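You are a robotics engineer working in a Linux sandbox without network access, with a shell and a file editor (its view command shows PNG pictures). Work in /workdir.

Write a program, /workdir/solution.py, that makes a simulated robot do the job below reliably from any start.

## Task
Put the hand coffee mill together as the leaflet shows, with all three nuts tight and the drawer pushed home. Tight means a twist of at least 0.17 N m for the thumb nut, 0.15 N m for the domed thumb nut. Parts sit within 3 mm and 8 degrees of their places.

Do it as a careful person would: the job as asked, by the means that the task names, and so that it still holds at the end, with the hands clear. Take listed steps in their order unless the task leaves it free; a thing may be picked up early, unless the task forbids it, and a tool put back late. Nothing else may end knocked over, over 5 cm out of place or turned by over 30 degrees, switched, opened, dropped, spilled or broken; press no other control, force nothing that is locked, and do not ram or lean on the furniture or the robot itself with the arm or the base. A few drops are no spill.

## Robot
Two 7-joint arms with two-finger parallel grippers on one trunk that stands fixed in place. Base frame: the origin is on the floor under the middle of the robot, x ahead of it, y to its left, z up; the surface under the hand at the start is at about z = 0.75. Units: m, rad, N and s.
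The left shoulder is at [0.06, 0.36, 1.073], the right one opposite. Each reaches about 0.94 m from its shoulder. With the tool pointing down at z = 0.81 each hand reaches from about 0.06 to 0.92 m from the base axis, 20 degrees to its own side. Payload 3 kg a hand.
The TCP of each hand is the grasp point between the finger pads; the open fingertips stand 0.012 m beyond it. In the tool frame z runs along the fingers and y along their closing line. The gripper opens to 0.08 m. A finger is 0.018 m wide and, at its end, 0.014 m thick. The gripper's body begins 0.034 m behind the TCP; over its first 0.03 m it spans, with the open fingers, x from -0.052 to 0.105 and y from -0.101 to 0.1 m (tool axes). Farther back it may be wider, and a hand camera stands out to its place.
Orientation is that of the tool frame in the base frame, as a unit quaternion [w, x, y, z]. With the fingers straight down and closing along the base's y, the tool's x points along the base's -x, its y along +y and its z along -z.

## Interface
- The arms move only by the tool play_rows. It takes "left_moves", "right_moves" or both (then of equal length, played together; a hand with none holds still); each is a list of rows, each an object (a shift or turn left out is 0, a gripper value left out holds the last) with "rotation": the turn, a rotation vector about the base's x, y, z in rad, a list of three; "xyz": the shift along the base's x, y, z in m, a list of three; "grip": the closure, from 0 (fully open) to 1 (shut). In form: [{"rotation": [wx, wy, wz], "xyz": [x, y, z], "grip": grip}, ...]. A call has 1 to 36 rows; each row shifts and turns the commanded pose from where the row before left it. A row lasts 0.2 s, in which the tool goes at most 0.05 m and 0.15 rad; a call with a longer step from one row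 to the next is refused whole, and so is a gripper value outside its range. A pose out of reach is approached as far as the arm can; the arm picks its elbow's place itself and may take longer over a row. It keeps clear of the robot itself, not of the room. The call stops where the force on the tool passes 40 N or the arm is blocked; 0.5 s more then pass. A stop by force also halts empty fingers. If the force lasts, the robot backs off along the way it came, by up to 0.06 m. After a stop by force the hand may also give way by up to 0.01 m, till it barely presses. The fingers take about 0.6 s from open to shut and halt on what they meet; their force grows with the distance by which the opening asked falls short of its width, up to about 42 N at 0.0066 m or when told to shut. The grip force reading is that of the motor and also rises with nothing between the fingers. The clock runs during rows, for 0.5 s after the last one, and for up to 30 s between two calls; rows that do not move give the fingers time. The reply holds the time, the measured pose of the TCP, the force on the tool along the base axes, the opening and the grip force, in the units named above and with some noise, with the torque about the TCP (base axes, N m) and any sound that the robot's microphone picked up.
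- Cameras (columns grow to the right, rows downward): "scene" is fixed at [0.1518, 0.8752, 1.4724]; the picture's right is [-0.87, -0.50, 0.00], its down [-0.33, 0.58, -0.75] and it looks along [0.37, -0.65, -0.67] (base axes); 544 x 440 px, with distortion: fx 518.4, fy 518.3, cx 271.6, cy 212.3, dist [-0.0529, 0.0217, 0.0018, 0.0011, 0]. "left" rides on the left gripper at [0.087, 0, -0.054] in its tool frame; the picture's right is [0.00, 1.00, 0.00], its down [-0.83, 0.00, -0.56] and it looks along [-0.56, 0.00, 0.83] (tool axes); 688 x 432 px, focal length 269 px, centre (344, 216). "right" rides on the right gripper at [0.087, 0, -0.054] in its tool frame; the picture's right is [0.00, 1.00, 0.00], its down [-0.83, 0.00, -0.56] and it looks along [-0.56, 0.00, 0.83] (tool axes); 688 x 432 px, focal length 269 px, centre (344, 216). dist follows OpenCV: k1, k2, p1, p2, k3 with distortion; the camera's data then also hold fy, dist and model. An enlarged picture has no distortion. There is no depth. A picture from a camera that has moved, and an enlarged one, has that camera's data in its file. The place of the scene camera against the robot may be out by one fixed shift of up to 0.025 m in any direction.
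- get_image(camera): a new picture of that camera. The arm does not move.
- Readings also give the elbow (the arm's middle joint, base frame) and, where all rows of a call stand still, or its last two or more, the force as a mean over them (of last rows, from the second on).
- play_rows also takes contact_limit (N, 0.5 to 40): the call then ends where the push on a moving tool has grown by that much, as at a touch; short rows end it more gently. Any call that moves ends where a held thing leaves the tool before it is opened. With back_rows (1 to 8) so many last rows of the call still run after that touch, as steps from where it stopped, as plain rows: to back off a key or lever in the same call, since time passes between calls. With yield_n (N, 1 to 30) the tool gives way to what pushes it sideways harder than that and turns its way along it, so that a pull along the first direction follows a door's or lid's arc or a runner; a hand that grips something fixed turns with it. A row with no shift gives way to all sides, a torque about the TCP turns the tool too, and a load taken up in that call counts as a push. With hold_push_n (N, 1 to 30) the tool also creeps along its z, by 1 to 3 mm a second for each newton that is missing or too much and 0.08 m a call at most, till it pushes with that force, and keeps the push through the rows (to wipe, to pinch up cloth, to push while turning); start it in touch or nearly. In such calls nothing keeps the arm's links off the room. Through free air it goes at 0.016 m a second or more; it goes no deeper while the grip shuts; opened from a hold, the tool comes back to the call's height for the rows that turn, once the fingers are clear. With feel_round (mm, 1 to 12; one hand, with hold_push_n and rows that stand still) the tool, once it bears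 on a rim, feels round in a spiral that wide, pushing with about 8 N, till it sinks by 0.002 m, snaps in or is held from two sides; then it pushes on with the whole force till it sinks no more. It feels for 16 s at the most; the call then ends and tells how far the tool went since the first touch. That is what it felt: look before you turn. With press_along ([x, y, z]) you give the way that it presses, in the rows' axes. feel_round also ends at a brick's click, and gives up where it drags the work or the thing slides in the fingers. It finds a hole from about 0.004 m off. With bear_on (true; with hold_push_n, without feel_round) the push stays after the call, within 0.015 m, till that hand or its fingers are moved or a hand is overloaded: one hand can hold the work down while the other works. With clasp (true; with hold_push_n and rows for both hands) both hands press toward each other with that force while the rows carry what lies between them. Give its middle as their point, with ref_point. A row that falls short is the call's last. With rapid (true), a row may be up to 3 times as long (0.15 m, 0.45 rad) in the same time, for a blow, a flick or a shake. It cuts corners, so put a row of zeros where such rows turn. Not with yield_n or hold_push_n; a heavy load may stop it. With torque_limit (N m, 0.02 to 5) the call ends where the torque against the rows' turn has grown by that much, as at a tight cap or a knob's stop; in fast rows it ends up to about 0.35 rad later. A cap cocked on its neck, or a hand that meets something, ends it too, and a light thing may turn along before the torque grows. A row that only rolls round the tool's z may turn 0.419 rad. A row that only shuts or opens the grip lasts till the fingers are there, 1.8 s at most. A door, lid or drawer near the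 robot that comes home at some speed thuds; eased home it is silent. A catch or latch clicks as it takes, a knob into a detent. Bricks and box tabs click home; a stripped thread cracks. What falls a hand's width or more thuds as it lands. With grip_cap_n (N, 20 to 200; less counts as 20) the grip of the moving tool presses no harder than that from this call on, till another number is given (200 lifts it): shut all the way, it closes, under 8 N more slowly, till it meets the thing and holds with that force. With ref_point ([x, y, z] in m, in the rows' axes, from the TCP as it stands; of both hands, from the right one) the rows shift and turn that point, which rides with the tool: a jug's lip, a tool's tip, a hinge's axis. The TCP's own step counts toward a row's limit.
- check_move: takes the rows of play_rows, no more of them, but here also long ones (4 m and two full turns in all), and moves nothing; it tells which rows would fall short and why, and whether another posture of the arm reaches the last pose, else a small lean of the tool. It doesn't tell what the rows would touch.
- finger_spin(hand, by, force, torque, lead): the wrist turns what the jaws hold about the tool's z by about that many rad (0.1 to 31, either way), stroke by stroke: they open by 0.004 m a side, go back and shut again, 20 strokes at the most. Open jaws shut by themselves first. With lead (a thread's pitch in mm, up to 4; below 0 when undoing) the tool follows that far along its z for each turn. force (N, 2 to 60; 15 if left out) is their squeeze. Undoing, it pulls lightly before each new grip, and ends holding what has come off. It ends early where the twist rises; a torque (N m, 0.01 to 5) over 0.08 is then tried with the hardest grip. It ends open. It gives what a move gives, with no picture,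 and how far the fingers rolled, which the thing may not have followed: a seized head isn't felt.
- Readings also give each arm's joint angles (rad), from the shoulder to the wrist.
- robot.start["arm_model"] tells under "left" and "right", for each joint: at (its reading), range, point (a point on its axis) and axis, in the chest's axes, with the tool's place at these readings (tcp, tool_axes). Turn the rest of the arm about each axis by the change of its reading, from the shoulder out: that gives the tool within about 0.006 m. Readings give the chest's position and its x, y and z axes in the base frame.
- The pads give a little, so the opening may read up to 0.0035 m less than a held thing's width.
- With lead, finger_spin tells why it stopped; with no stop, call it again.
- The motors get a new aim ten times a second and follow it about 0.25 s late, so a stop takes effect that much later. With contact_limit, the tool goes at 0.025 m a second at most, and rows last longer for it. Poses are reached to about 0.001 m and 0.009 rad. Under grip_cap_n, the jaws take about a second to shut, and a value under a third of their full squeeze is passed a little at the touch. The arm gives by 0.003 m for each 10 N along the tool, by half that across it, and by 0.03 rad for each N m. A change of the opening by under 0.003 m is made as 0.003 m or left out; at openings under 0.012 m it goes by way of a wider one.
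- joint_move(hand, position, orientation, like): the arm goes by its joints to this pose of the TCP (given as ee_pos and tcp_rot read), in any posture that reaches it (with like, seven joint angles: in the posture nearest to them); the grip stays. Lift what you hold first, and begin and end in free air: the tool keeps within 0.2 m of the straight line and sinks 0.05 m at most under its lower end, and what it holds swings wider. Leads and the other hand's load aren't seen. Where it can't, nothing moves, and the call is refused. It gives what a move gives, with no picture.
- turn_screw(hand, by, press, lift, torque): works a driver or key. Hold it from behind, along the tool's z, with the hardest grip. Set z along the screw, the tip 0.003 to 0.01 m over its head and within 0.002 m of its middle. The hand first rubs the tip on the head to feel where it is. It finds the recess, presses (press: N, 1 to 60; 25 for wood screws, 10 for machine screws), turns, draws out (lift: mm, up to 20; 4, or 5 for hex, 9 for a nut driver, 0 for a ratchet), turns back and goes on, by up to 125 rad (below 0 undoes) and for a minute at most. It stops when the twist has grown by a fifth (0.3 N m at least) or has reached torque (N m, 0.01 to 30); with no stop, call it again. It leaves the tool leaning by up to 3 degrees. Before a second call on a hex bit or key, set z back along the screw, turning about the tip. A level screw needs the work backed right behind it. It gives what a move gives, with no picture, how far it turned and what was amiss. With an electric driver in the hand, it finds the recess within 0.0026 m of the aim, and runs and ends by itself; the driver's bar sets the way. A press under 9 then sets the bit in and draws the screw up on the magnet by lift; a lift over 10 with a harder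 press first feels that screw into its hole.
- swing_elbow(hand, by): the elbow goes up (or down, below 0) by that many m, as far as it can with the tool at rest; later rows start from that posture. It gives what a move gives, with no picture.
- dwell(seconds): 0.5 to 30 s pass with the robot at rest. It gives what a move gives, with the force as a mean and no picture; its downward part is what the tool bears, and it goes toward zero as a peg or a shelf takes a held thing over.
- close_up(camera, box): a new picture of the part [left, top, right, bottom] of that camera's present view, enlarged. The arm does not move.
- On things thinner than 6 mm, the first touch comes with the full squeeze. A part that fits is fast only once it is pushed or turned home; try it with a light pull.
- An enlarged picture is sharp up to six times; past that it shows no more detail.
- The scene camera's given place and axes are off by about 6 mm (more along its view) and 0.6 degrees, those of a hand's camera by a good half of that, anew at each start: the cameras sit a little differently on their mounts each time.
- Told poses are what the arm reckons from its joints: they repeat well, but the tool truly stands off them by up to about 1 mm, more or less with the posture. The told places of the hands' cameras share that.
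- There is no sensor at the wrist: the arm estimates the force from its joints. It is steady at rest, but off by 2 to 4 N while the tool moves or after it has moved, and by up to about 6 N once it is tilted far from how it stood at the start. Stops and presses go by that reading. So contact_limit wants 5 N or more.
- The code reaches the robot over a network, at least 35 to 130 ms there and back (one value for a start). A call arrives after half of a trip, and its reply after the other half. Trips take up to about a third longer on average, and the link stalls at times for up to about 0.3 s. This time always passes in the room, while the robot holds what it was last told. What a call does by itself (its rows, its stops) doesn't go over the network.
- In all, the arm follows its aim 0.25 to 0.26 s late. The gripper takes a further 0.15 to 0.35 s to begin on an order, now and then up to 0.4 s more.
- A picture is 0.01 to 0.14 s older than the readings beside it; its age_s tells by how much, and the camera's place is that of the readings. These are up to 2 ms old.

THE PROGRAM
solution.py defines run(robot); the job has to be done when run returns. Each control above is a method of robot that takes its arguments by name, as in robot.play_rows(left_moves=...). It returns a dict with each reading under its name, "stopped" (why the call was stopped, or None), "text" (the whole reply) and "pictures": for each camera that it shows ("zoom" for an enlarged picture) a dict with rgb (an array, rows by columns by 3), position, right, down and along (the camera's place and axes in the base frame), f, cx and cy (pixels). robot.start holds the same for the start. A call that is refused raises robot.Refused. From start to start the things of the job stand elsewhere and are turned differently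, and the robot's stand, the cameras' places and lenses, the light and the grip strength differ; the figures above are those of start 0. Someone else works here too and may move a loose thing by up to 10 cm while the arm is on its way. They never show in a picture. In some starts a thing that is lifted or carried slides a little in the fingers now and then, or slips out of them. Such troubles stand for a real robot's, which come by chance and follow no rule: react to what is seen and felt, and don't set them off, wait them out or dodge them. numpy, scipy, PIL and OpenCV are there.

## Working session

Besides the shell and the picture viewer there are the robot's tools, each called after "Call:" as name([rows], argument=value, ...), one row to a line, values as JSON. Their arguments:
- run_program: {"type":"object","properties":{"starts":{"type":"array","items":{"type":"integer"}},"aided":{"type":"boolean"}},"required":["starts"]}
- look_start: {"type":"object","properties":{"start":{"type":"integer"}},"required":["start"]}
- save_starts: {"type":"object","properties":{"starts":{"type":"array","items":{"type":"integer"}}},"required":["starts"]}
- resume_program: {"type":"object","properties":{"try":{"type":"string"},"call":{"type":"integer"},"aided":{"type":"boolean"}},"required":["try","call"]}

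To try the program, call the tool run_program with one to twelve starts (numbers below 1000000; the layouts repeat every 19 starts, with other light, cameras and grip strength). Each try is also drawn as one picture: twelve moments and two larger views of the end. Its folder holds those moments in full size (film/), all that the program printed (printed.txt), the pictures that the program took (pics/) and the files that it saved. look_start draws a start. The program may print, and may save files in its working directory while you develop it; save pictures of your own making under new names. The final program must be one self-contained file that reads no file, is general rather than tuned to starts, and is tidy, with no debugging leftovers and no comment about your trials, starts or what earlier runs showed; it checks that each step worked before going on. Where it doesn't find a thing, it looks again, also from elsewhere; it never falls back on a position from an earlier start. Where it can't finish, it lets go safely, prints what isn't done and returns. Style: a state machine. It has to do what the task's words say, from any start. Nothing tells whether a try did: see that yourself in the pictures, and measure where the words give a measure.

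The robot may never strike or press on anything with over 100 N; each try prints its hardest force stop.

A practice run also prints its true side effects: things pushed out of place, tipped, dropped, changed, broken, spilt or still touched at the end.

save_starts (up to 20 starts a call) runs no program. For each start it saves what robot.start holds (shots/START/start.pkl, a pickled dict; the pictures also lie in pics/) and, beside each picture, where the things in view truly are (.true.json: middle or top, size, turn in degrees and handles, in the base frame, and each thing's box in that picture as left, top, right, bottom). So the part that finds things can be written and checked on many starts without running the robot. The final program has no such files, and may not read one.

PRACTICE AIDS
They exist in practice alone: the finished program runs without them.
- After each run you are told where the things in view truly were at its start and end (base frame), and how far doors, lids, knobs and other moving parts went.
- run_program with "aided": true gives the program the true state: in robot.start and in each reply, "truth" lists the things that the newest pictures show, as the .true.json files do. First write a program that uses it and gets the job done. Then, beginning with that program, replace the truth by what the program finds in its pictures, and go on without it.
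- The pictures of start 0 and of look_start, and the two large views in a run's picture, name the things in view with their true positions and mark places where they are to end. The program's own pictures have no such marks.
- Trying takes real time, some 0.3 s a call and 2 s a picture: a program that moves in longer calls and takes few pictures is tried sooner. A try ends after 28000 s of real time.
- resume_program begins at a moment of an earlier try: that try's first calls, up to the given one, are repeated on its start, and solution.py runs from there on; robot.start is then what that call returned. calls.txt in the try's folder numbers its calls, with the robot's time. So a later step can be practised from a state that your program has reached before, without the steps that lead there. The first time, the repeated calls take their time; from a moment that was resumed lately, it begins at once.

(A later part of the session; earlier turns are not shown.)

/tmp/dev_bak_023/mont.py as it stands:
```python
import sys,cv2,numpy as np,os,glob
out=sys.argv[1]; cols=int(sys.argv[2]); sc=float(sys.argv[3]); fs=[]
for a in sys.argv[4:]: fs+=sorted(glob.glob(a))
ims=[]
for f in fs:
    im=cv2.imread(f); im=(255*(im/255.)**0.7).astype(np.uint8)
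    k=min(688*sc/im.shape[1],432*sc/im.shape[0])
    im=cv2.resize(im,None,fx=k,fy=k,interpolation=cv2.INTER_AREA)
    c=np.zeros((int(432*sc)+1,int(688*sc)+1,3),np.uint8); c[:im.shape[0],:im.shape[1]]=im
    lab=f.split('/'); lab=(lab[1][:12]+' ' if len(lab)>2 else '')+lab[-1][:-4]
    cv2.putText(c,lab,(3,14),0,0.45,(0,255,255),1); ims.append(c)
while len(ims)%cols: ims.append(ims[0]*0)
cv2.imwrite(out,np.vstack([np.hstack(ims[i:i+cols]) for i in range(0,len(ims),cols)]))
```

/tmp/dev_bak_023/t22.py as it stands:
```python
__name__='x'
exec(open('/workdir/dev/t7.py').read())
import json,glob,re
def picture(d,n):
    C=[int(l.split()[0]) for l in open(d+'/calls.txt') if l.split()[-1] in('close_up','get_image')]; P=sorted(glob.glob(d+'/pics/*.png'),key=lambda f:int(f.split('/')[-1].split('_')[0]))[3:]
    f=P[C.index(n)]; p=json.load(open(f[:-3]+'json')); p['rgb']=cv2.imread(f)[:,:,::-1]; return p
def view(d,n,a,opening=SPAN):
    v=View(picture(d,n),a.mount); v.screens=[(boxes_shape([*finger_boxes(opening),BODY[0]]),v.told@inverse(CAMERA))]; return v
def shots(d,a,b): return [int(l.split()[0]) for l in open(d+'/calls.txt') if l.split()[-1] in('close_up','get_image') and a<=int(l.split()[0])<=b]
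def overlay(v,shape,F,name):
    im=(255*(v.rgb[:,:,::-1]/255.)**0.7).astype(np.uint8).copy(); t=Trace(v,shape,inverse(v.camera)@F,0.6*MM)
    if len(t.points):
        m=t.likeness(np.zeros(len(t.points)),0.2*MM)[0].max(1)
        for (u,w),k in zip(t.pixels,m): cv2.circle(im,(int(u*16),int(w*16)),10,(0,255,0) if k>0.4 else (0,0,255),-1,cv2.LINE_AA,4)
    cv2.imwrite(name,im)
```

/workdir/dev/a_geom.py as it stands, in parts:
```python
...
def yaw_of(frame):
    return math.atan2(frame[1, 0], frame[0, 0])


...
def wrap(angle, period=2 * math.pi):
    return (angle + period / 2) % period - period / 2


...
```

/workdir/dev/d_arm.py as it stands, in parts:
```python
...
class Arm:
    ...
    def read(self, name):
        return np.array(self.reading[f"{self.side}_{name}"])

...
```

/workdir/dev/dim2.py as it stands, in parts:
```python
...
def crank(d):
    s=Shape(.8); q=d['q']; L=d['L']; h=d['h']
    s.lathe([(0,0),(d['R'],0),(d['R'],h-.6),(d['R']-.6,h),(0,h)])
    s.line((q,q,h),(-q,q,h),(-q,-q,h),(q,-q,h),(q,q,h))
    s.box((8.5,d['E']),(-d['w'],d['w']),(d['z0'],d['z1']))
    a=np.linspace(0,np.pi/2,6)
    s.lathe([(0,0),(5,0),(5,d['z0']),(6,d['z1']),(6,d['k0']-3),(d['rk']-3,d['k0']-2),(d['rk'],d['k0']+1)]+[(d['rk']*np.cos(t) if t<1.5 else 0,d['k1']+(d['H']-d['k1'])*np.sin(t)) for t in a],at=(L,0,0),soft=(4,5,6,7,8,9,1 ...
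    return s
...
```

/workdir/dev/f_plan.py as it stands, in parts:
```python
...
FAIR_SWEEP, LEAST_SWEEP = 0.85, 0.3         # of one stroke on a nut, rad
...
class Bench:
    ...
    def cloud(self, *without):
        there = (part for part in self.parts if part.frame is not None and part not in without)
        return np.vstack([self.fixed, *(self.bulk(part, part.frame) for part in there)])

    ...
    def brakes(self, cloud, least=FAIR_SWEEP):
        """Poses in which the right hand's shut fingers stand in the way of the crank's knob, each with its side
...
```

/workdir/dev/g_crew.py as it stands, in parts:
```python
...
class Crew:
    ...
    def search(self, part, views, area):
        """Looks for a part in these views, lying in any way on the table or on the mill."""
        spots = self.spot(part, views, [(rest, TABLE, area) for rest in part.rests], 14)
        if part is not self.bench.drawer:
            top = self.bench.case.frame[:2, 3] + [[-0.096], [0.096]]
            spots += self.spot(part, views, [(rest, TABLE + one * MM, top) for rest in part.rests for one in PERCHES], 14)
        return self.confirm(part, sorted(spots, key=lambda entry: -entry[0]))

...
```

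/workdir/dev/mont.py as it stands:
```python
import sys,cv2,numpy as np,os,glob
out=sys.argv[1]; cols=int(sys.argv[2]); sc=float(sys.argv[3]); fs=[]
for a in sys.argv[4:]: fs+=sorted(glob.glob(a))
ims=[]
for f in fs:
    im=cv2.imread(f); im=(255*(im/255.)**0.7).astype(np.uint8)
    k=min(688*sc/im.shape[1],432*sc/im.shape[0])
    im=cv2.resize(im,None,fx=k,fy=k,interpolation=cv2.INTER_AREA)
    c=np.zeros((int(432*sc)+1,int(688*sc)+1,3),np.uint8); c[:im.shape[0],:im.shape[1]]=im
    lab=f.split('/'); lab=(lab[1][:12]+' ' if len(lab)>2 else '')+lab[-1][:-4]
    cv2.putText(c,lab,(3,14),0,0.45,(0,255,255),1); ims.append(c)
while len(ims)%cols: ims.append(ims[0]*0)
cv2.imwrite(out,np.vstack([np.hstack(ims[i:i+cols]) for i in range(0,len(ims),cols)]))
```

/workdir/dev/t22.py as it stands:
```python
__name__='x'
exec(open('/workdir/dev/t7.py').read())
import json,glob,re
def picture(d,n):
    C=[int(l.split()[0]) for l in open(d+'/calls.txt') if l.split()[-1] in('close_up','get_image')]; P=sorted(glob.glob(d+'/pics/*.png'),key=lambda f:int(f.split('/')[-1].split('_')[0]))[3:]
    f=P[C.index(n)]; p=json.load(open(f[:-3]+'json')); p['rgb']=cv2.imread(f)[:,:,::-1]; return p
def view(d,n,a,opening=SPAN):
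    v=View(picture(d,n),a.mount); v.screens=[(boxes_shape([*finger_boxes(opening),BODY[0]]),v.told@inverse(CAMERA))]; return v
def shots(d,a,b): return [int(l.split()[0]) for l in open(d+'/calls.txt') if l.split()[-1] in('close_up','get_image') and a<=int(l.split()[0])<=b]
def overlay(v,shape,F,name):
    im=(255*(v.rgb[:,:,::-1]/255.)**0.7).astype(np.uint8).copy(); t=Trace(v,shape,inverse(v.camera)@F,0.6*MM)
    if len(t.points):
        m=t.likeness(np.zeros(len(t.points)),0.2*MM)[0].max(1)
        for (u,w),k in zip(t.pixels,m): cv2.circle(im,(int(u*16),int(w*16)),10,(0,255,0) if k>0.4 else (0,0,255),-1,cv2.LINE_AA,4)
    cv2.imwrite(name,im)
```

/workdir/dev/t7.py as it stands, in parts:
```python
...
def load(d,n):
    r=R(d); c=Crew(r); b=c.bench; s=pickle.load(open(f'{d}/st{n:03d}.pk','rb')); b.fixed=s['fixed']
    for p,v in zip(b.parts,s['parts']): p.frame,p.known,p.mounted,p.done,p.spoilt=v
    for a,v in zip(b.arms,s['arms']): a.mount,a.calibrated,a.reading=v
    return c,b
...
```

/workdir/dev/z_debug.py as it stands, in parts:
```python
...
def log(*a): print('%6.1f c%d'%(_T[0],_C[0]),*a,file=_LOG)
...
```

View /tmp/m.png

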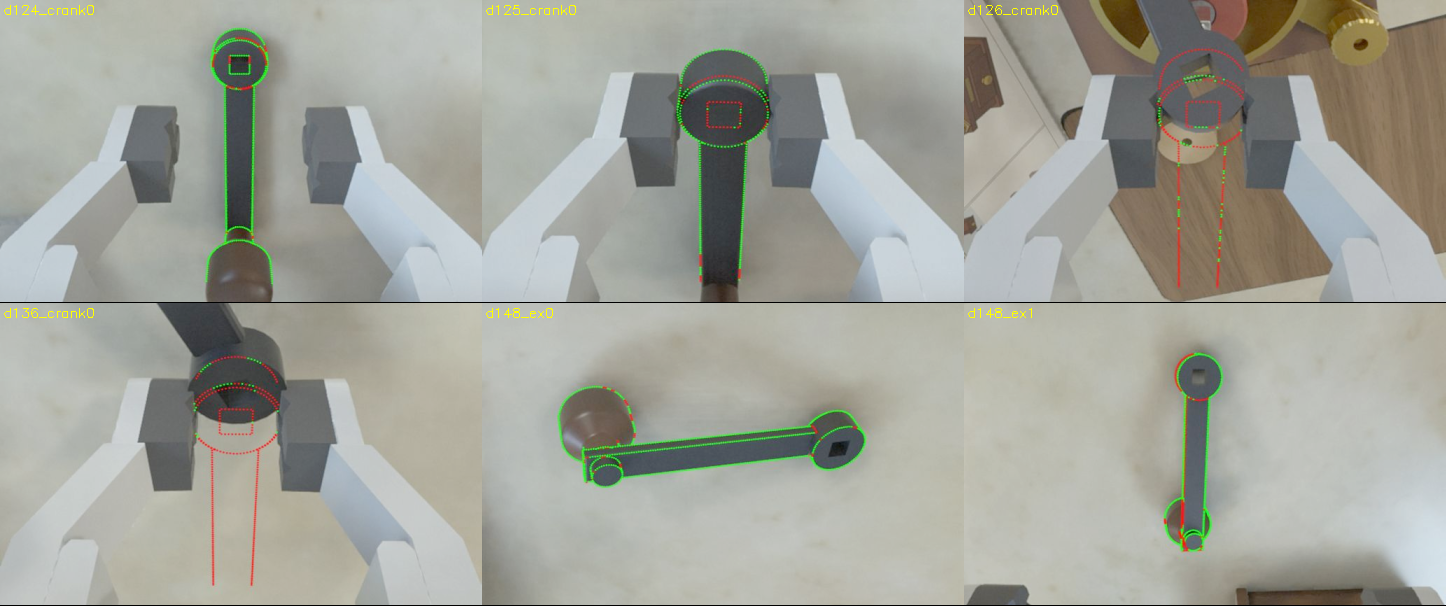

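```bash
cd /workdir; grep "move \|SETBACK\|orient" runs/031_start91/log.txt | cut -c1-200 | head -24; awk '/PLAN domed/{f=1} f' runs/031_start91/log.txt | grep -v "grip" | cut -c1-250 | sed -n 1,34p
```

```text
  46.8 c38    orient [499.0 74.2 750.0] y-169.9 t0.0 tops [0.73, 0.64] fronts [3, 0, -23, -37]
  74.2 c46    orient [499.4 74.6 749.7] y10.2 t0.0 tops [0.73, 0.63] fronts [0, -40, -11, -25]
  74.2 c46   move left case at [499.4 74.6 749.7] y10.2 t0.0 h0.2>-0.1 lean -0.00>-0.00 to [499.4 104.6 750.0] y-4.8 t0.0 cpu 13.4
 126.8 c66   move left spindle at [611.6 434.0 748.8] y-0.0 t0.1 h-2.1>-2.2 lean -0.00>0.00 fit cpu 0.5
 159.1 c94   move left ring burr at [537.9 227.7 749.6] y128.9 t0.0 h1.5>-0.9 lean 0.80>0.80 fit cpu 0.4
 197.2 c123   move left hopper at [619.6 651.7 749.4] y57.0 t0.1 h-2.4>-2.7 lean 0.00>0.00 fit cpu 2.3
 243.0 c160   move left first thumb nut at [713.3 323.8 749.6] y0.0 t0.0 h-1.6>-1.7 lean -0.00>-0.00 fit cpu 0.3
 410.0 c248   move left second thumb nut at [542.4 473.3 749.5] y0.0 t0.0 h-1.6>-1.7 lean 0.00>0.00 fit cpu 0.3
 619.8 c355   move left collar at [705.3 500.5 749.8] y0.0 t0.0 h0.5>0.4 lean -0.00>-0.00 fit cpu 0.3
 654.1 c382   move left crank at [773.2 273.5 749.0] y-177.9 t0.0 h-3.1>-1.5 lean 0.30>0.30 fit cpu 0.2
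 681.3 c405   move left domed nut at [546.2 371.1 749.5] y0.0 t0.0 h0.5>0.4 lean -0.00>-0.00 fit cpu 0.4
 711.2 c430   SETBACK there is no room to stop the crank
 711.2 c430   SETBACK there is no room to stop the crank
 711.2 c430   SETBACK there is no room to stop the crank
 711.2 c430   SETBACK there is no room to stop the crank
 758.3 c466    orient [496.6 98.9 749.8] y-6.2 t0.0 tops [0.57, 0.54] fronts [-22, -26, -22, 0]
 784.0 c474    orient [496.9 98.7 749.6] y-6.1 t0.0 tops [0.68, 0.59] fronts [0, -48, -29, -25]
 799.3 c476   SETBACK there is no room to stop the crank
 799.3 c476   SETBACK there is no room to stop the crank
 705.1 c428 PLAN domed nut
 705.1 c428 TIGHTEN domed nut
 711.2 c430    call swing_elbow 1.5s None  q [-0.31, -0.69, -0.22, 2.49, -0.14, 1.34, -0.44]
 711.2 c430   SETBACK there is no room to stop the crank
 711.2 c430 RECOVER domed nut
 711.2 c430 PLAN domed nut
 711.2 c430 TIGHTEN domed nut
 711.2 c430   SETBACK there is no room to stop the crank
 711.2 c430 RECOVER domed nut
 711.2 c430 PLAN domed nut
 711.2 c430 TIGHTEN domed nut
 711.2 c430   SETBACK there is no room to stop the crank
 711.2 c430 RECOVER domed nut
 711.2 c430 PLAN domed nut
 711.2 c430 TIGHTEN domed nut
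 711.2 c430   SETBACK there is no room to stop the crank
 711.2 c430 RECOVER domed nut
 711.2 c430 PLAN domed nut
 711.2 c430 SURVEY domed nut
 758.3 c466    spot case 0.34 [496.6 98.9 749.8] y173.8 t0.0 | 0.33 [496.6 98.9 749.8] y83.8 t0.0 | 0.14 [493.2 68.0 750.3] y83.9 t0.0 tint [[0.39, -0.37], [0.29, -0.15]]
 758.3 c466    orient [496.6 98.9 749.8] y-6.2 t0.0 tops [0.57, 0.54] fronts [-22, -26, -22, 0]
 784.0 c474    calib left [-0.42  1.25  0.81] [0.006  0.0045 0.0014] met 0.68 [496.9 98.7 749.6] y-6.1 t0.0
 784.0 c474    orient [496.9 98.7 749.6] y-6.1 t0.0 tops [0.68, 0.59] fronts [0, -48, -29, -25]
 784.0 c474    spot bottle 0.26 [769.8 -200.1 744.3] y-1.2 t0.1 | 0.26 [769.7 -199.8 744.2] y-1.4 t0.2 | 0.25 [607.5 -194.1 745.5] y2.6 t0.1 | 0.22 [767.6 -198.8 745.3] y83.8 t0.1 | 0.22 [767.6 -198.6 745.4] y83.8 t0.1 tint [[0.15, -0.03], [-0.02, 0.
 784.0 c474 PLAN domed nut
 784.0 c474 TIGHTEN domed nut
 799.3 c476    call swing_elbow 1.1s None  q [-0.2, -0.71, -0.3, 2.49, -0.2, 1.34, -0.39]
 799.3 c476   SETBACK there is no room to stop the crank
 799.3 c476 RECOVER domed nut
 799.3 c476 PLAN domed nut
 799.3 c476 TIGHTEN domed nut
 799.3 c476   SETBACK there is no room to stop the crank
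 799.3 c476 RECOVER domed nut
 799.3 c476 PLAN domed nut
```

```bash
cd /workdir; awk '/move .* drawer.* fit/{f=1} f' runs/031_start92/log.txt | grep -v "call \|RECOVER\|PLAN" | cut -c1-200 | sed -n 1,64p
```

```text
 918.4 c544   move right drawer at [493.4 113.1 750.4] y114.5 t0.1 h-2.7>1.6 lean -0.30>-0.30 fit cpu 0.2
 918.4 c544 GRASP drawer
 944.5 c556    calib right [ 1.7  -0.24 -3.68] [-0.0025  0.003   0.0013] met 0.56 [620.1 301.9 750.0] y-1.1 t0.0
 948.0 c559    fit d153 sight_case case met 0.74 d [ 0.4  0.3 -0.4] [ 0.  -0.   0.1] [620.5 302.1 749.6] y-1.0 t0.0
 952.1 c561    fit d154 sight drawer met 0.76 d [ 0.4 -0.6 -1.2] [-0.  -0.1  0.1] [493.8 112.5 749.2] y114.6 t0.0
 954.6 c563    feel short 0.4 F [-1.7, -1.5, 1.9] side [-0.4 -0.1  0.4]
 958.2 c567    grip 4.6
 959.1 c569    fit d155 sight drawer met 0.73 d [-0.4  0.6  1.2] [ 0.1 -0.2 -0. ] [493.8 112.9 770.8] y114.6 t0.2
 959.1 c569 CARRY drawer
 963.0 c570 SEAT drawer
 963.0 c571    fit d156 sight drawer met 0.68 d [-0.1 -0.2  0.1] [ 0.1 -0.1  0.1] [614.5 98.3 770.5] y-0.9 t0.1
 971.5 c581    track [ 0.7   1.19  0.04  0.93  0.24  0.84 -0.98] real [ 0.62  1.01  0.07  1.28  0.27  0.7  -1.1 ]
 971.5 c581    feel short 63.0 F [0.2, 0.7, 1.1] side [ -0.9 -63.   -0.6]
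 984.1 c582    wriggle short -17.5 F [-1.5, -2.0, 0.5] side [-0.1 17.5 -0.3]
 985.3 c583    grip 13.6
 987.7 c585 CHECK drawer
 987.7 c586    fit d157 sight_case case met 0.82 d [-0.9  1.1  0.4] [-0. -0.  1.] [619.6 303.2 749.9] y0.0 t0.0
 987.7 c587    fit d158 sight drawer met 0.27 d [-0.4  0.2  0.1] [-0.6  0.4  0.4] rel [-0.4 -100.4 12.9] y0.5 t0.7
 987.7 c587    fit d159 sight drawer met 0.28 d [-0.3  0.1 -0.4] [-0.4  0.4  0.2] rel [-0.2 -104.7 14.8] y0.3 t7.3
 987.7 c587    fit d160 sight drawer met 0.35 d [-0.5 -0.1 -0.8] [-0.6 -0.1 -0.4] rel [-0.6 -96.2 10.2] y-0.3 t6.3
 987.7 c587    fit d161 sight drawer met 0.33 d [ 0.7  0.4 -0.9] [-0.9  0.1  0.2] rel [0.7 -109.1 18.0] y0.3 t16.4
 987.7 c587    fit d162 sight drawer met 0.32 d [-0.2 -0.1  0. ] [ 0.5  0.1 -1.3] rel [-0.2 -90.4 9.3] y-1.2 t16.0
 987.7 c587    fit d163 sight drawer met 0.29 d [0.5 1.1 0.7] [-0.5  0.4  1. ] rel [0.5 -99.5 13.5] y1.1 t0.7
 987.7 c587    fit d164 sight drawer met 0.28 d [1.9 1.  0.5] [-1.3 -0.9 -1.9] rel [1.9 -103.8 15.7] y-1.8 t8.2
 987.7 c587    fit d165 sight drawer met 0.34 d [ 1.3 -0.6  1.4] [-2.5 -0.6  0.3] rel [1.3 -96.7 12.3] y0.4 t4.4
 987.7 c587    fit d166 sight drawer met 0.33 d [-0.5  1.2  0.2] [-1.7  1.6 -3.5] rel [-0.4 -108.3 19.1] y-3.5 t17.3
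 987.7 c587    fit d167 sight drawer met 0.36 d [ 0.3 -0.1 -0.1] [-0.1 -0.8 -3.1] rel [0.2 -90.4 9.2] y-3.0 t15.4
 987.7 c587   SETBACK the drawer does not sit in its place
 987.7 c587 FIND drawer
1003.1 c593    spot drawer 0.14 [617.6 283.3 807.5] y-2.6 t173.6 | 0.07 [621.3 284.4 764.2] y175.7 t3.0 | 0.00 [577.8 250.3 806.3] y-42.3 t86.5 tint [[0.24, -0.28], [0.51, -0.32]]
1003.1 c593    make_out d168 drawer met 0.68 [619.6 202.6 762.8] y0.0 t0.0 -> [615.0 179.3 755.4] y-2.5 t7.0
1003.1 c593 PUSH drawer
1008.2 c595    fit d169 sight_case case met 0.76 d [0.  0.9 0.6] [-0.  -0.  -0.6] [619.6 304.1 750.5] y-0.6 t0.0
1008.2 c596    fit d170 sight drawer met 0.37 d [ 1.1 -2.6  0.7] [-1.7 -0.8 -0.6] rel [1.1 -126.5 13.5] y-3.1 t1.9
1008.2 c596    fit d171 sight drawer met 0.76 d [-2.9 -2.3 -7.1] [ 6.4 -0.1  0.8] rel [-2.9 -126.2 5.7] y-1.7 t6.4
1013.9 c598    feel short 8.9 F [-2.3, -12.7, 6.9] side [-0.8 -8.8  4.7]
1017.1 c601    fit d172 sight_case case met 0.24 d [1.  0.3 0.1] [ 0.  -0.  -0.9] [620.6 304.3 750.6] y-1.5 t0.0
1017.1 c601    fit d173 sight_case case met 0.27 d [ 1.2  2.9 -0. ] [-0. -0. -1.] [620.8 306.9 750.5] y-1.6 t0.0
1017.1 c601   SETBACK the case is not where it was seen
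1017.1 c601 FIND drawer
1041.0 c614    spot case 0.24 [621.3 351.4 750.5] y178.6 t0.0 | 0.24 [621.3 351.4 750.5] y-1.4 t0.0 | 0.13 [631.4 351.1 750.6] y178.5 t0.1 tint [[0.31, -0.32], [0.35, -0.25]]
1041.0 c614    orient [621.3 351.4 750.5] y-1.4 t0.0 tops [0.47, 0.45] fronts [9, -36, -18, -42]
1068.7 c625    calib left [-2.2  -2.27  0.  ] [-0.0044  0.0013  0.0004] met 0.57 [621.4 351.0 750.1] y-1.5 t0.1
1068.7 c625    orient [621.4 351.0 750.1] y-1.5 t0.1 tops [0.57, 0.5] fronts [0, 5, -3, -15]
1068.7 c625 PUSH drawer
1073.5 c627    fit d174 sight_case case met 0.76 d [ 0.4 -0.7  0.2] [0. 0. 0.] [621.8 350.3 750.4] y-1.5 t0.0
1073.5 c628    fit d175 sight drawer met 0.28 d [ 0.9 -1.6 -0.3] [-0.1  0.1 -0.1] rel [1.0 -65.8 12.5] y-0.1 t0.1
1073.5 c628    fit d176 sight drawer met 0.32 d [ 2.5  5.7 -0.4] [-0.5  0.3  0.2] rel [2.4 -58.5 12.4] y0.2 t0.6
1077.8 c630    feel short 43.7 F [-1.7, 0.6, -0.8] side [ -0.7 -43.7   3.2]
1080.3 c633    fit d177 sight_case case met 0.38 d [-0.1  1.9 -0.3] [ 0. -0. -0.] [621.7 352.2 750.1] y-1.6 t0.0
1080.3 c633    fit d178 sight_case case met 0.38 d [-0.1  8.6 -0.1] [ 0. -0. -0.] [621.8 359.0 750.3] y-1.5 t0.0
1080.3 c633   SETBACK the case is not where it was seen
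1080.3 c633 FIND drawer
1101.9 c645    spot case 0.24 [621.7 364.7 749.6] y-1.3 t0.2 | 0.24 [621.7 364.7 749.6] y178.7 t0.2 | 0.24 [621.7 364.7 749.6] y88.7 t0.2 tint [[0.4, -0.41], [0.36, -0.3]]
1101.9 c645    orient [621.7 364.7 749.6] y-1.3 t0.0 tops [0.48, 0.46] fronts [22, -33, 7, -45]
1125.0 c654    calib left [-1.76 -2.48 -0.57] [-0.0042  0.0003 -0.0008] met 0.55 [621.5 364.1 749.9] y-1.2 t0.0
1125.0 c654    orient [621.5 364.1 749.9] y-1.2 t0.0 tops [0.55, 0.49] fronts [0, 4, -3, -16]
1125.0 c654 PUSH drawer
1131.0 c657    fit d179 sight_case case met 0.76 d [-0.1 -0.6  0.4] [-0.  0.  0.] [621.3 363.4 750.3] y-1.2 t0.0
1131.0 c658    fit d180 sight drawer met 0.14 d [-0.   1.1  0.6] [-0.3  0.1  0. ] rel [-0.0 -63.1 13.4] y0.0 t0.3
1131.0 c658    fit d181 sight drawer met 0.33 d [ 3.   6.8 -0.1] [0.5 0.9 0.3] rel [2.9 -57.4 12.7] y0.3 t1.0
1134.7 c660    feel short 58.2 F [-1.0, -1.1, -0.6] side [ -1.7 -58.2   1.3]
1137.3 c663    fit d182 sight_case case met 0.71 d [ 0.3  0.5 -0. ] [ 0.  0. -0.] [621.7 363.9 750.2] y-1.3 t0.0
1137.3 c664    fit d183 sight drawer met 0.14 d [ 0.5  1.1 -0.2] [ 0.5  0.  -0.1] rel [0.5 -63.1 12.6] y-0.1 t0.5
```

```bash
cd /workdir/runs/031_start92; python3 ../../dev/mont.py /tmp/m.png 3 0.7 d155_drawer0.jpg d156_drawer0.jpg d158_drawer0.jpg d168_ex0.jpg d171_drawer0.jpg d183_drawer0.jpg; sed -n '572,583p' calls.txt
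```

```text
572 963.9 s play_rows
573 964.7 s play_rows
574 965.5 s play_rows
575 966.3 s play_rows
576 967.2 s play_rows
577 968.0 s play_rows
578 968.8 s play_rows
579 969.6 s play_rows
580 970.4 s play_rows
581 971.5 s play_rows
582 984.1 s play_rows
583 985.3 s play_rows
```

View /tmp/m.png

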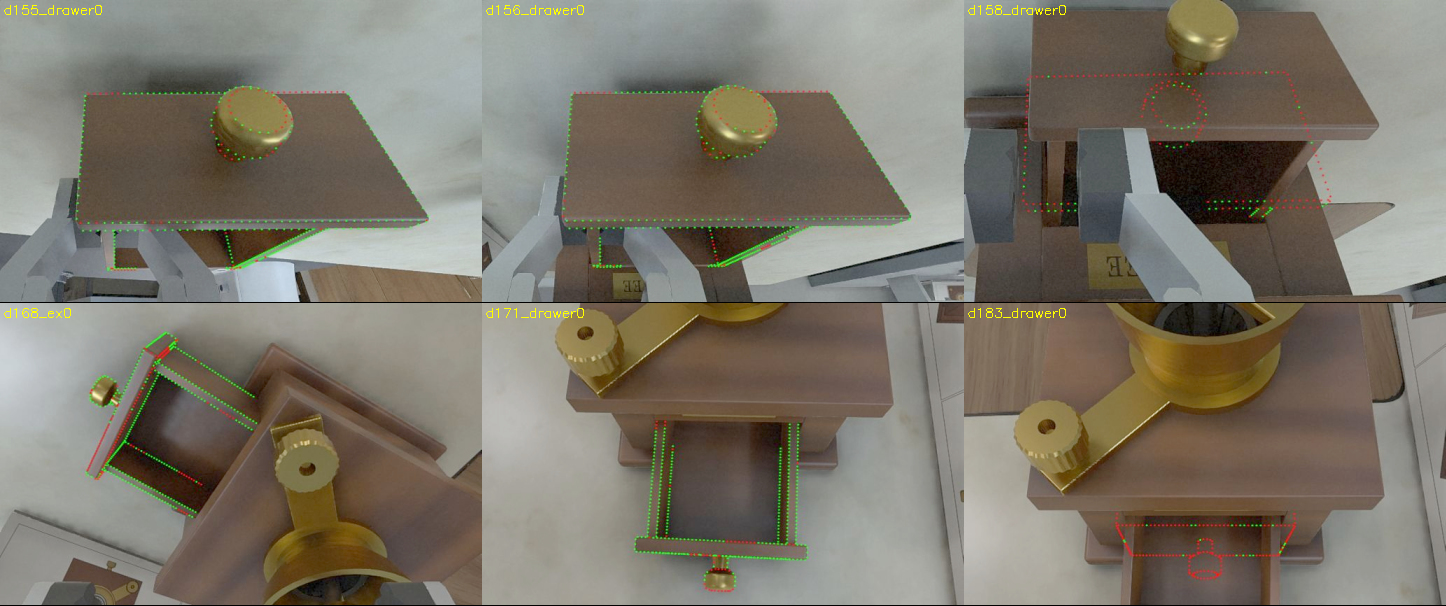

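```bash
cd /workdir; cat dev/t7.py; cat > /tmp/t.py <<'E'
exec(open('/workdir/dev/t22.py').read())
import inspect
j=load('/workdir/runs/031_start91',428); b=j.bench
print('crank yaw',yaw_of(b.crank.frame))
for least in (FAIR_SWEEP,LEAST_SWEEP):
    print([(round(wrap(s),2),round(sw,2),round(math.atan2(t[2,0],-t[2,2]),1)) for t,s,h,sw in b.brakes(b.cloud(b.dome,b.crank),least)])
E
OMP_NUM_THREADS=1 python3 /tmp/t.py
```

```text
exec(open('/workdir/dev/off.py').read())
class R:
    def __init__(s,d): s.start=pickle.load(open(d+'/start.pk','rb'))
def load(d,n):
    r=R(d); c=Crew(r); b=c.bench; s=pickle.load(open(f'{d}/st{n:03d}.pk','rb')); b.fixed=s['fixed']
    for p,v in zip(b.parts,s['parts']): p.frame,p.known,p.mounted,p.done,p.spoilt=v
    for a,v in zip(b.arms,s['arms']): a.mount,a.calibrated,a.reading=v
    return c,b
if __name__=='__main__':
    c,b=load('runs/018_start39',18); a=b.left
    print(a.limits.round(2), a.joints, fmt(a.tool), fmt(b.right.tool))
    for place,h,l in STATIONS:
        for st in (0*X,.07*X,.07*Y):
            t=stance((0,0,0),h,l); t=shifted(t,place-(t@CAMERA)[:3,3]+st)
            w=carry(t,-.207*Z); j=a.solve(t)
            print(place,st,'%.3f'%np.linalg.norm(w-a.pivots[0]),None if j is None else j.round(2))Traceback (most recent call last):
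  File "/tmp/t.py", line 3, in <module>
    j=load('/workdir/runs/031_start91',428); b=j.bench
                                               ^^^^^^^
AttributeError: 'tuple' object has no attribute 'bench'
```

```bash
cd /workdir; sed -i "s/^j=load.*/c,b=load('\/workdir\/runs\/031_start91',428)/" /tmp/t.py; OMP_NUM_THREADS=1 python3 /tmp/t.py; cat dev/off.py | head -20; for s in 87 89; do echo == $s; awk '/TIGHTEN second/{f=1} f' runs/031_start$s/log.txt | grep "second\|finger_spin\|SETBACK" | cut -c1-170 | awk '/PLAN|GRASP/&&n++>3{exit} {print}' | sed 's/fit d[0-9]* sight second//' | tail -32; done
```

```text
crank yaw -1.542959051325867
[(-1.43, 1.05, -1.0), (-1.43, 1.35, -1.2), (-1.13, 1.05, -1.0), (-1.13, 1.35, -1.2)]
[(-1.73, 0.75, -0.8), (-1.43, 1.05, -1.0), (-1.43, 1.35, -1.2), (-1.43, 0.75, -0.8), (-1.13, 1.05, -1.0), (-1.13, 1.35, -1.2), (-1.13, 0.75, -0.8)]
import sys,time,pickle; sys.path.insert(0,'/workdir/dev'); import sv,lay
for f in 'a_geom b_fit e_find c_parts d_arm f_plan g_crew h_job'.split(): exec(compile(open(f'/workdir/dev/{f}.py').read(),f,'exec'))
NM={'mill case':'case','burr spindle':'spindle','ring burr':'ring','hopper':'hopper','thumb nut':'nut','thrust collar':'collar','crank':'crank','domed thumb nut':'dome','grounds drawer':'drawer'}
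def tp(t): n=NM[t['name']]; return pose(t['centre'][:2]+[TABLE],yaw=math.radians(t['yaw']))@pose({'crank':(-.0438,0,0),'drawer':(0,-.0447,0)}.get(n,(0,0,0)))
def fmt(T): return '[%.1f %.1f %.1f] yaw %.1f tilt %.2f'%(*(T[:3,3]/MM),math.degrees(yaw_of(T)),math.degrees(tilt_of(T)))
class R0:
    def __init__(s,k): s.start=pickle.load(open(f'/workdir/shots/{k}/start.pkl','rb'))
def bench(k):
    r=R0(k); b=Bench(Arm(r,'left'),Arm(r,'right')); T=lay.truth(k); nuts=list(b.nuts); fx=[]
    for t in T:
        n=NM.get(t['name'])
        if n:
            p=(nuts.pop(0) if nuts else b.case) if n=="nut" else getattr(b,n)
            if not p.known: p.frame=tp(t); p.known=True
        elif 'syrup' in t['name']:
            fx.append(carry(pose(t['centre'][:2]+[TABLE],yaw=math.radians(t['yaw'])),Shape(2).box((-25,25),(-25,25),(0,105)).box((-10,10),(-10,10),(105,132)).cloud))
            if 'vanilla' in t['name']: sh=np.array(t['centre'])-(.628,-.165,.816)
    L=([np.array(t['centre']) for t in T if 'leaflet' in t['name']]+[np.array((.91,.33,0))])[0]-sh
    for y0,y1,x0 in((L[1]-.21,L[1]+.21,L[0]-.0965),(-.6,-.185,.82)):
        fx.append(np.array([(x0+s*.12,y,TABLE+s*.265) for s in np.arange(0,1,.02) for y in np.arange(y0,y1,.006)])+sh)
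== 87
 410.8 c256 TIGHTEN second thumb nut
 414.6 c259     met 0.80 d [-0.1 -0.1  0.5] [0.1 0.2 0. ] rel [-58.1 -58.2 98.0] y35.5 t0.2
 430.9 c267     met 0.77 d [-0.2 -0.3 -0.8] [-0.1  0.1  0. ] rel [-58.1 -58.4 97.2] y35.4 t0.2
 444.2 c273     met 0.78 d [-0.3 -0.2 -0.9] [-0.1  0.1 -0. ] rel [-58.2 -58.4 96.3] y35.0 t0.2
 457.7 c279     met 0.79 d [-0.2 -0.2 -1.1] [-0.1  0.1  0. ] rel [-58.1 -58.4 95.3] y34.9 t0.2
 471.3 c285     met 0.79 d [-0.3 -0.2 -0.7] [-0.1  0.1 -0. ] rel [-58.2 -58.4 94.6] y34.8 t0.2
 484.8 c291     met 0.79 d [-0.2 -0.2 -1. ] [-0.1  0.1 -0. ] rel [-58.2 -58.4 93.6] y35.4 t0.2
 498.2 c297     met 0.78 d [-0.3 -0.2 -0.8] [-0.1  0.  -0. ] rel [-58.2 -58.4 92.7] y35.4 t0.2
 511.9 c303     met 0.78 d [-0.3 -0.1 -0.9] [0.  0.1 0. ] rel [-58.2 -58.4 91.8] y35.4 t0.1
 525.5 c309     met 0.78 d [-0.2 -0.2  0.1] [-0.   0.1  0. ] rel [-58.1 -58.4 91.9] y35.5 t0.1
 539.5 c315     met 0.78 d [-0.2 -0.2 -0. ] [-0.1  0.1  0. ] rel [-58.2 -58.4 91.9] y35.7 t0.2
 557.8 c319    call finger_spin 15.6s None 0.698 q [0.24, 0.0, 0.22, 2.74, -0.0, 0.4, 0.83]
 572.8 c326     met 0.78 d [-0.2 -0.2  0. ] [-0.   0.1 -0. ] rel [-58.2 -58.4 91.9] y35.9 t0.1
 582.1 c330    call finger_spin 6.7s None 0.698 q [0.24, 0.0, 0.22, 2.74, -0.01, 0.4, 0.82]
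 597.5 c337     met 0.78 d [-0.2 -0.2 -0.1] [-0.1  0.1 -0. ] rel [-58.2 -58.4 91.9] y36.0 t0.2
 607.0 c341    call finger_spin 6.7s None 0.698 q [0.23, 0.0, 0.22, 2.74, 0.0, 0.4, 0.81]
 621.8 c348     met 0.79 d [-0.2 -0.2 -0. ] [-0.1  0.1 -0. ] rel [-58.1 -58.4 91.8] y36.3 t0.1
 640.6 c352    call finger_spin 16.1s None 0.698 q [0.23, -0.0, 0.23, 2.74, 0.0, 0.4, 1.15]
 641.8 c353   SETBACK the second thumb nut does not go home
 641.8 c353 RECOVER second thumb nut
 643.0 c354 PLAN second thumb nut
 643.0 c354 TIGHTEN second thumb nut
 644.3 c357     met 0.80 d [-0.1 -0.1  0.1] [0.  0.1 0. ] rel [-58.1 -58.2 91.9] y36.3 t0.1
 660.5 c365     met 0.79 d [-0.1 -0.2 -0. ] [-0.1 -0.  -0. ] rel [-58.0 -58.4 91.9] y36.5 t0.1
 675.8 c369    call finger_spin 12.6s the twist at the wrist rose to the torque asked for 0.035 q [0.22, 0.0, 0.23, 2.74, 0.0, 0.4, 1.48]
 677.8 c371 PLAN second thumb nut
 970.2 c533    call finger_spin 13.2s the twist at the wrist rose to the torque asked for 0.035 q [0.19, -0.0, 0.17, 2.5, 0.0, 0.65, -0.96]
== 89
 772.3 c385     met 0.82 d [-0.3  0.1 -0.9] [-0.1  0.1 -0. ] rel [-58.2 -58.4 95.7] y87.9 t0.2
 785.6 c391     met 0.82 d [-0.4  0.5 -0.8] [-0.2  0.  -0. ] rel [-58.7 -58.5 94.9] y88.0 t0.3
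 799.1 c397     met 0.80 d [-0.4  0.2 -1.1] [-0.1  0.  -0. ] rel [-58.3 -58.5 93.8] y88.1 t0.1
 813.8 c403     met 0.82 d [-0.3 -0.1 -0.7] [-0.   0.1 -0. ] rel [-58.0 -58.4 93.2] y88.3 t0.1
 827.5 c409     met 0.81 d [-0.3  0.1 -1. ] [-0.1  0.  -0. ] rel [-58.2 -58.4 92.2] y88.7 t0.1
 840.6 c415     met 0.83 d [-0.3  0.3 -0.8] [-0.1  0.  -0. ] rel [-58.4 -58.4 91.5] y88.9 t0.2
 854.3 c421     met 0.81 d [-0.2 -0.1 -0.3] [-0.  0. -0.] rel [-58.0 -58.3 91.2] y89.4 t0.1
 863.9 c425    call finger_spin 6.7s None 0.698 q [0.12, 0.33, 0.04, 2.24, -0.03, 0.58, -0.36]
 878.5 c432     met 0.82 d [-0.3  0.   0.2] [-0.  0. -0.] rel [-58.1 -58.4 91.4] y89.5 t0.1
 887.5 c436    call finger_spin 6.1s None 0.698 q [0.08, 0.33, 0.08, 2.23, -0.05, 0.58, -0.35]
 903.3 c443     met 0.82 d [-0.3  0.2  0.1] [-0.1  0.  -0. ] rel [-58.3 -58.4 91.5] y90.1 t0.1
 912.8 c447    call finger_spin 6.8s None 0.698 q [0.06, 0.33, 0.1, 2.24, -0.06, 0.57, -0.36]
 927.5 c454     met 0.83 d [-0.3  0.1 -0. ] [-0.1  0.  -0. ] rel [-58.2 -58.4 91.4] y90.2 t0.2
 937.1 c458    call finger_spin 6.7s None 0.698 q [0.05, 0.33, 0.11, 2.24, -0.07, 0.58, -0.35]
 951.9 c465     met 0.84 d [-0.1 -0.1 -0.2] [-0.   0.1  0. ] rel [-58.0 -58.2 91.3] y90.4 t0.1
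 960.7 c469    call finger_spin 6.1s None 0.698 q [0.04, 0.33, 0.12, 2.24, -0.06, 0.58, -0.35]
 962.5 c470   SETBACK the second thumb nut does not go home
 962.5 c470 RECOVER second thumb nut
 963.7 c471 PLAN second thumb nut
 963.7 c471 TIGHTEN second thumb nut
 965.5 c474     met 0.79 d [-0.3  0.1  0.3] [-0.  -0.1 -0. ] rel [-58.2 -58.4 91.6] y90.8 t0.2
 981.6 c482     met 0.83 d [-0.2  0.4  0.1] [-0.1  0.1 -0. ] rel [-58.5 -58.3 91.6] y91.0 t0.2
 991.0 c486    call finger_spin 6.7s None 0.698 q [0.03, 0.33, 0.12, 2.25, -0.07, 0.57, -0.35]
1004.4 c491     met 0.84 d [-0.3  0.1 -0.3] [-0.  0. -0.] rel [-58.2 -58.4 91.3] y91.3 t0.1
1019.8 c495    call finger_spin 12.7s the twist at the wrist rose to the torque asked for 0.017 q [0.14, 0.32, 0.01, 2.25, -0.01, 0.57, 0.29]
1021.8 c497 PLAN second thumb nut
1063.5 c532   SETBACK the crank does not sit in the fingers as it should
1117.6 c567   SETBACK no hand can get at it
1138.5 c573   SETBACK no hand can get at it
1158.2 c579   SETBACK no hand can get at it
1268.5 c633   SETBACK no hand can get at it
1288.0 c639   SETBACK no hand can get at it
```

```bash
cd /workdir; cat > /tmp/s.py <<'E'
import glob,re,collections
jm=collections.Counter(); n=collections.Counter(); slips=[]; tilts=collections.defaultdict(list); tries=0
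for d in sorted(glob.glob('runs/0[23]*_start*')):
    r=int(d[5:8])
    if r<22 or r==29: continue
    try: L=open(d+'/log.txt').read().split('\n')
    except: continue
    if 'SURVEY' not in L[0]: continue
    tries+=1; st=None; part=None; lifted=False
    for i,l in enumerate(L):
        m=re.match(r'\s*[\d.]+ c\d+ ([A-Z_]+) ',l)
        if m: st=m[1]
        m=re.search(r'move (left|right) (.*) at .*lean ([-\d.]+)',l)
        if m: part=m[2].replace('first ','').replace('second ',''); arm=m[1]; fit=' fit ' in l
        if re.search(r' CARRY ',l):
            n[part]+=1
            t=re.search(r't([\d.]+)$',L[i-1]); t2=re.search(r'sight (\w+) met.* d \[(.*?)\] \[(.*?)\]',L[i+2]+L[i+3]) if i+3<len(L) else None
            if t and part=='crank' and fit: tilts[part].append((float(t[1]),round(sum(float(x)**2 for x in t2[3].split())**.5,1) if t2 else None))
        if st=='CARRY' and 'joint_move' in l: jm[part,arm]+=1
        if 'SETBACK' in l and re.search('slipped|does not sit in the f|has turned',l): slips.append((d[5:],part,st,l.split('SETBACK')[1][5:32]))
print(tries,dict(n)); print(dict(jm)); print(dict(tilts))
for s in slips: print(s)
E
python3 /tmp/s.py
```

```text
36 {'domed nut': 39, 'spindle': 44, 'ring burr': 37, 'hopper': 35, 'thumb nut': 68, 'collar': 39, 'crank': 59, 'case': 35, 'drawer': 59}
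{('drawer', 'right'): 5, ('ring burr', 'right'): 2, ('crank', 'left'): 5, ('domed nut', 'right'): 2, ('drawer', 'left'): 1, ('domed nut', 'left'): 1, ('thumb nut', 'left'): 1}
{'crank': [(1.7, 0.0), (1.5, 0.1), (1.5, None), (1.7, 0.0), (0.4, 0.1), (1.0, 0.1), (1.5, 0.1), (1.7, 0.1), (0.3, 0.0), (0.2, None), (0.3, 0.1), (0.8, 0.1), (0.7, 1.0), (1.7, 0.5), (1.7, 0.1), (0.2, 0.0), (0.9, 0.2), (0.1, 0.0), (1.2, 0.1), (0.5, 0.0), (0.9, 0.0), (0.4, 0.0), (0.5, 0.0), (0.2, 0.0), (0.6, 0.1), (0.7, 0.1), (0.1, 0.0), (0.2, 0.0), (0.4, 0.0), (0.6, 0.1), (1.0, 0.1), (0.3, 0.2), (7.1, 1.0), (0.3, 0.0), (0.6, 0.0), (1.8, 0.1)]}
('022_start47', 'case', 'CARRY', 'part slipped out of the fin')
('022_start48', 'collar', 'GRASP', 'collar does not sit in the ')
('022_start48', 'collar', 'CARRY', 'part slipped out of the fin')
('022_start48', 'crank', 'CARRY', 'part slipped out of the fin')
('022_start48', 'drawer', 'SEAT', 'drawer does not sit in the ')
('023_start49', 'drawer', 'SEAT', 'drawer does not sit in the ')
('023_start49', 'drawer', 'SEAT', 'drawer does not sit in the ')
('023_start50', 'case', 'CARRY', 'part slipped out of the fin')
('023_start50', 'crank', 'CARRY', 'part slipped out of the fin')
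('023_start50', 'crank', 'SEAT', 'crank does not sit in the f')
('023_start50', 'drawer', 'SEAT', 'drawer does not sit in the ')
('023_start50', 'drawer', 'CARRY', 'part slipped out of the fin')
('023_start51', 'crank', 'SEAT', 'crank does not sit in the f')
('023_start52', 'crank', 'CARRY', 'part slipped out of the fin')
('023_start54', 'case', 'CARRY', 'part slipped out of the fin')
('023_start56', 'case', 'CARRY', 'part slipped out of the fin')
('023_start56', 'case', 'CARRY', 'part slipped out of the fin')
('023_start56', 'domed nut', 'CARRY', 'part slipped out of the fin')
('023_start64', 'drawer', 'SEAT', 'drawer does not sit in the ')
('023_start64', 'drawer', 'SEAT', 'drawer does not sit in the ')
('023_start66', 'collar', 'CARRY', 'part slipped out of the fin')
('023_start66', 'drawer', 'SEAT', 'drawer does not sit in the ')
('023_start66', 'drawer', 'SEAT', 'drawer does not sit in the ')
('023_start66', 'drawer', 'SEAT', 'drawer does not sit in the ')
('023_start66', 'drawer', 'SEAT', 'drawer does not sit in the ')
('023_start66', 'drawer', 'SEAT', 'drawer does not sit in the ')
('023_start66', 'drawer', 'SEAT', 'drawer does not sit in the ')
('028_start55', 'hopper', 'GRASP', 'part slipped out of the fin')
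('028_start55', 'hopper', 'FIND', 'part slipped out of the fin')
('028_start58', 'hopper', 'CARRY', 'part slipped out of the fin')
('028_start58', 'thumb nut', 'GRASP', 'part slipped out of the fin')
('028_start58', 'thumb nut', 'CARRY', 'part slipped out of the fin')
('028_start59', 'hopper', 'CARRY', 'part slipped out of the fin')
('028_start59', 'domed nut', 'CARRY', 'part slipped out of the fin')
('028_start59', 'drawer', 'CARRY', 'part slipped out of the fin')
('028_start63', 'domed nut', 'CARRY', 'part slipped out of the fin')
('031_start88', 'ring burr', 'CARRY', 'part slipped out of the fin')
('031_start89', 'crank', 'SEAT', 'crank does not sit in the f')
```

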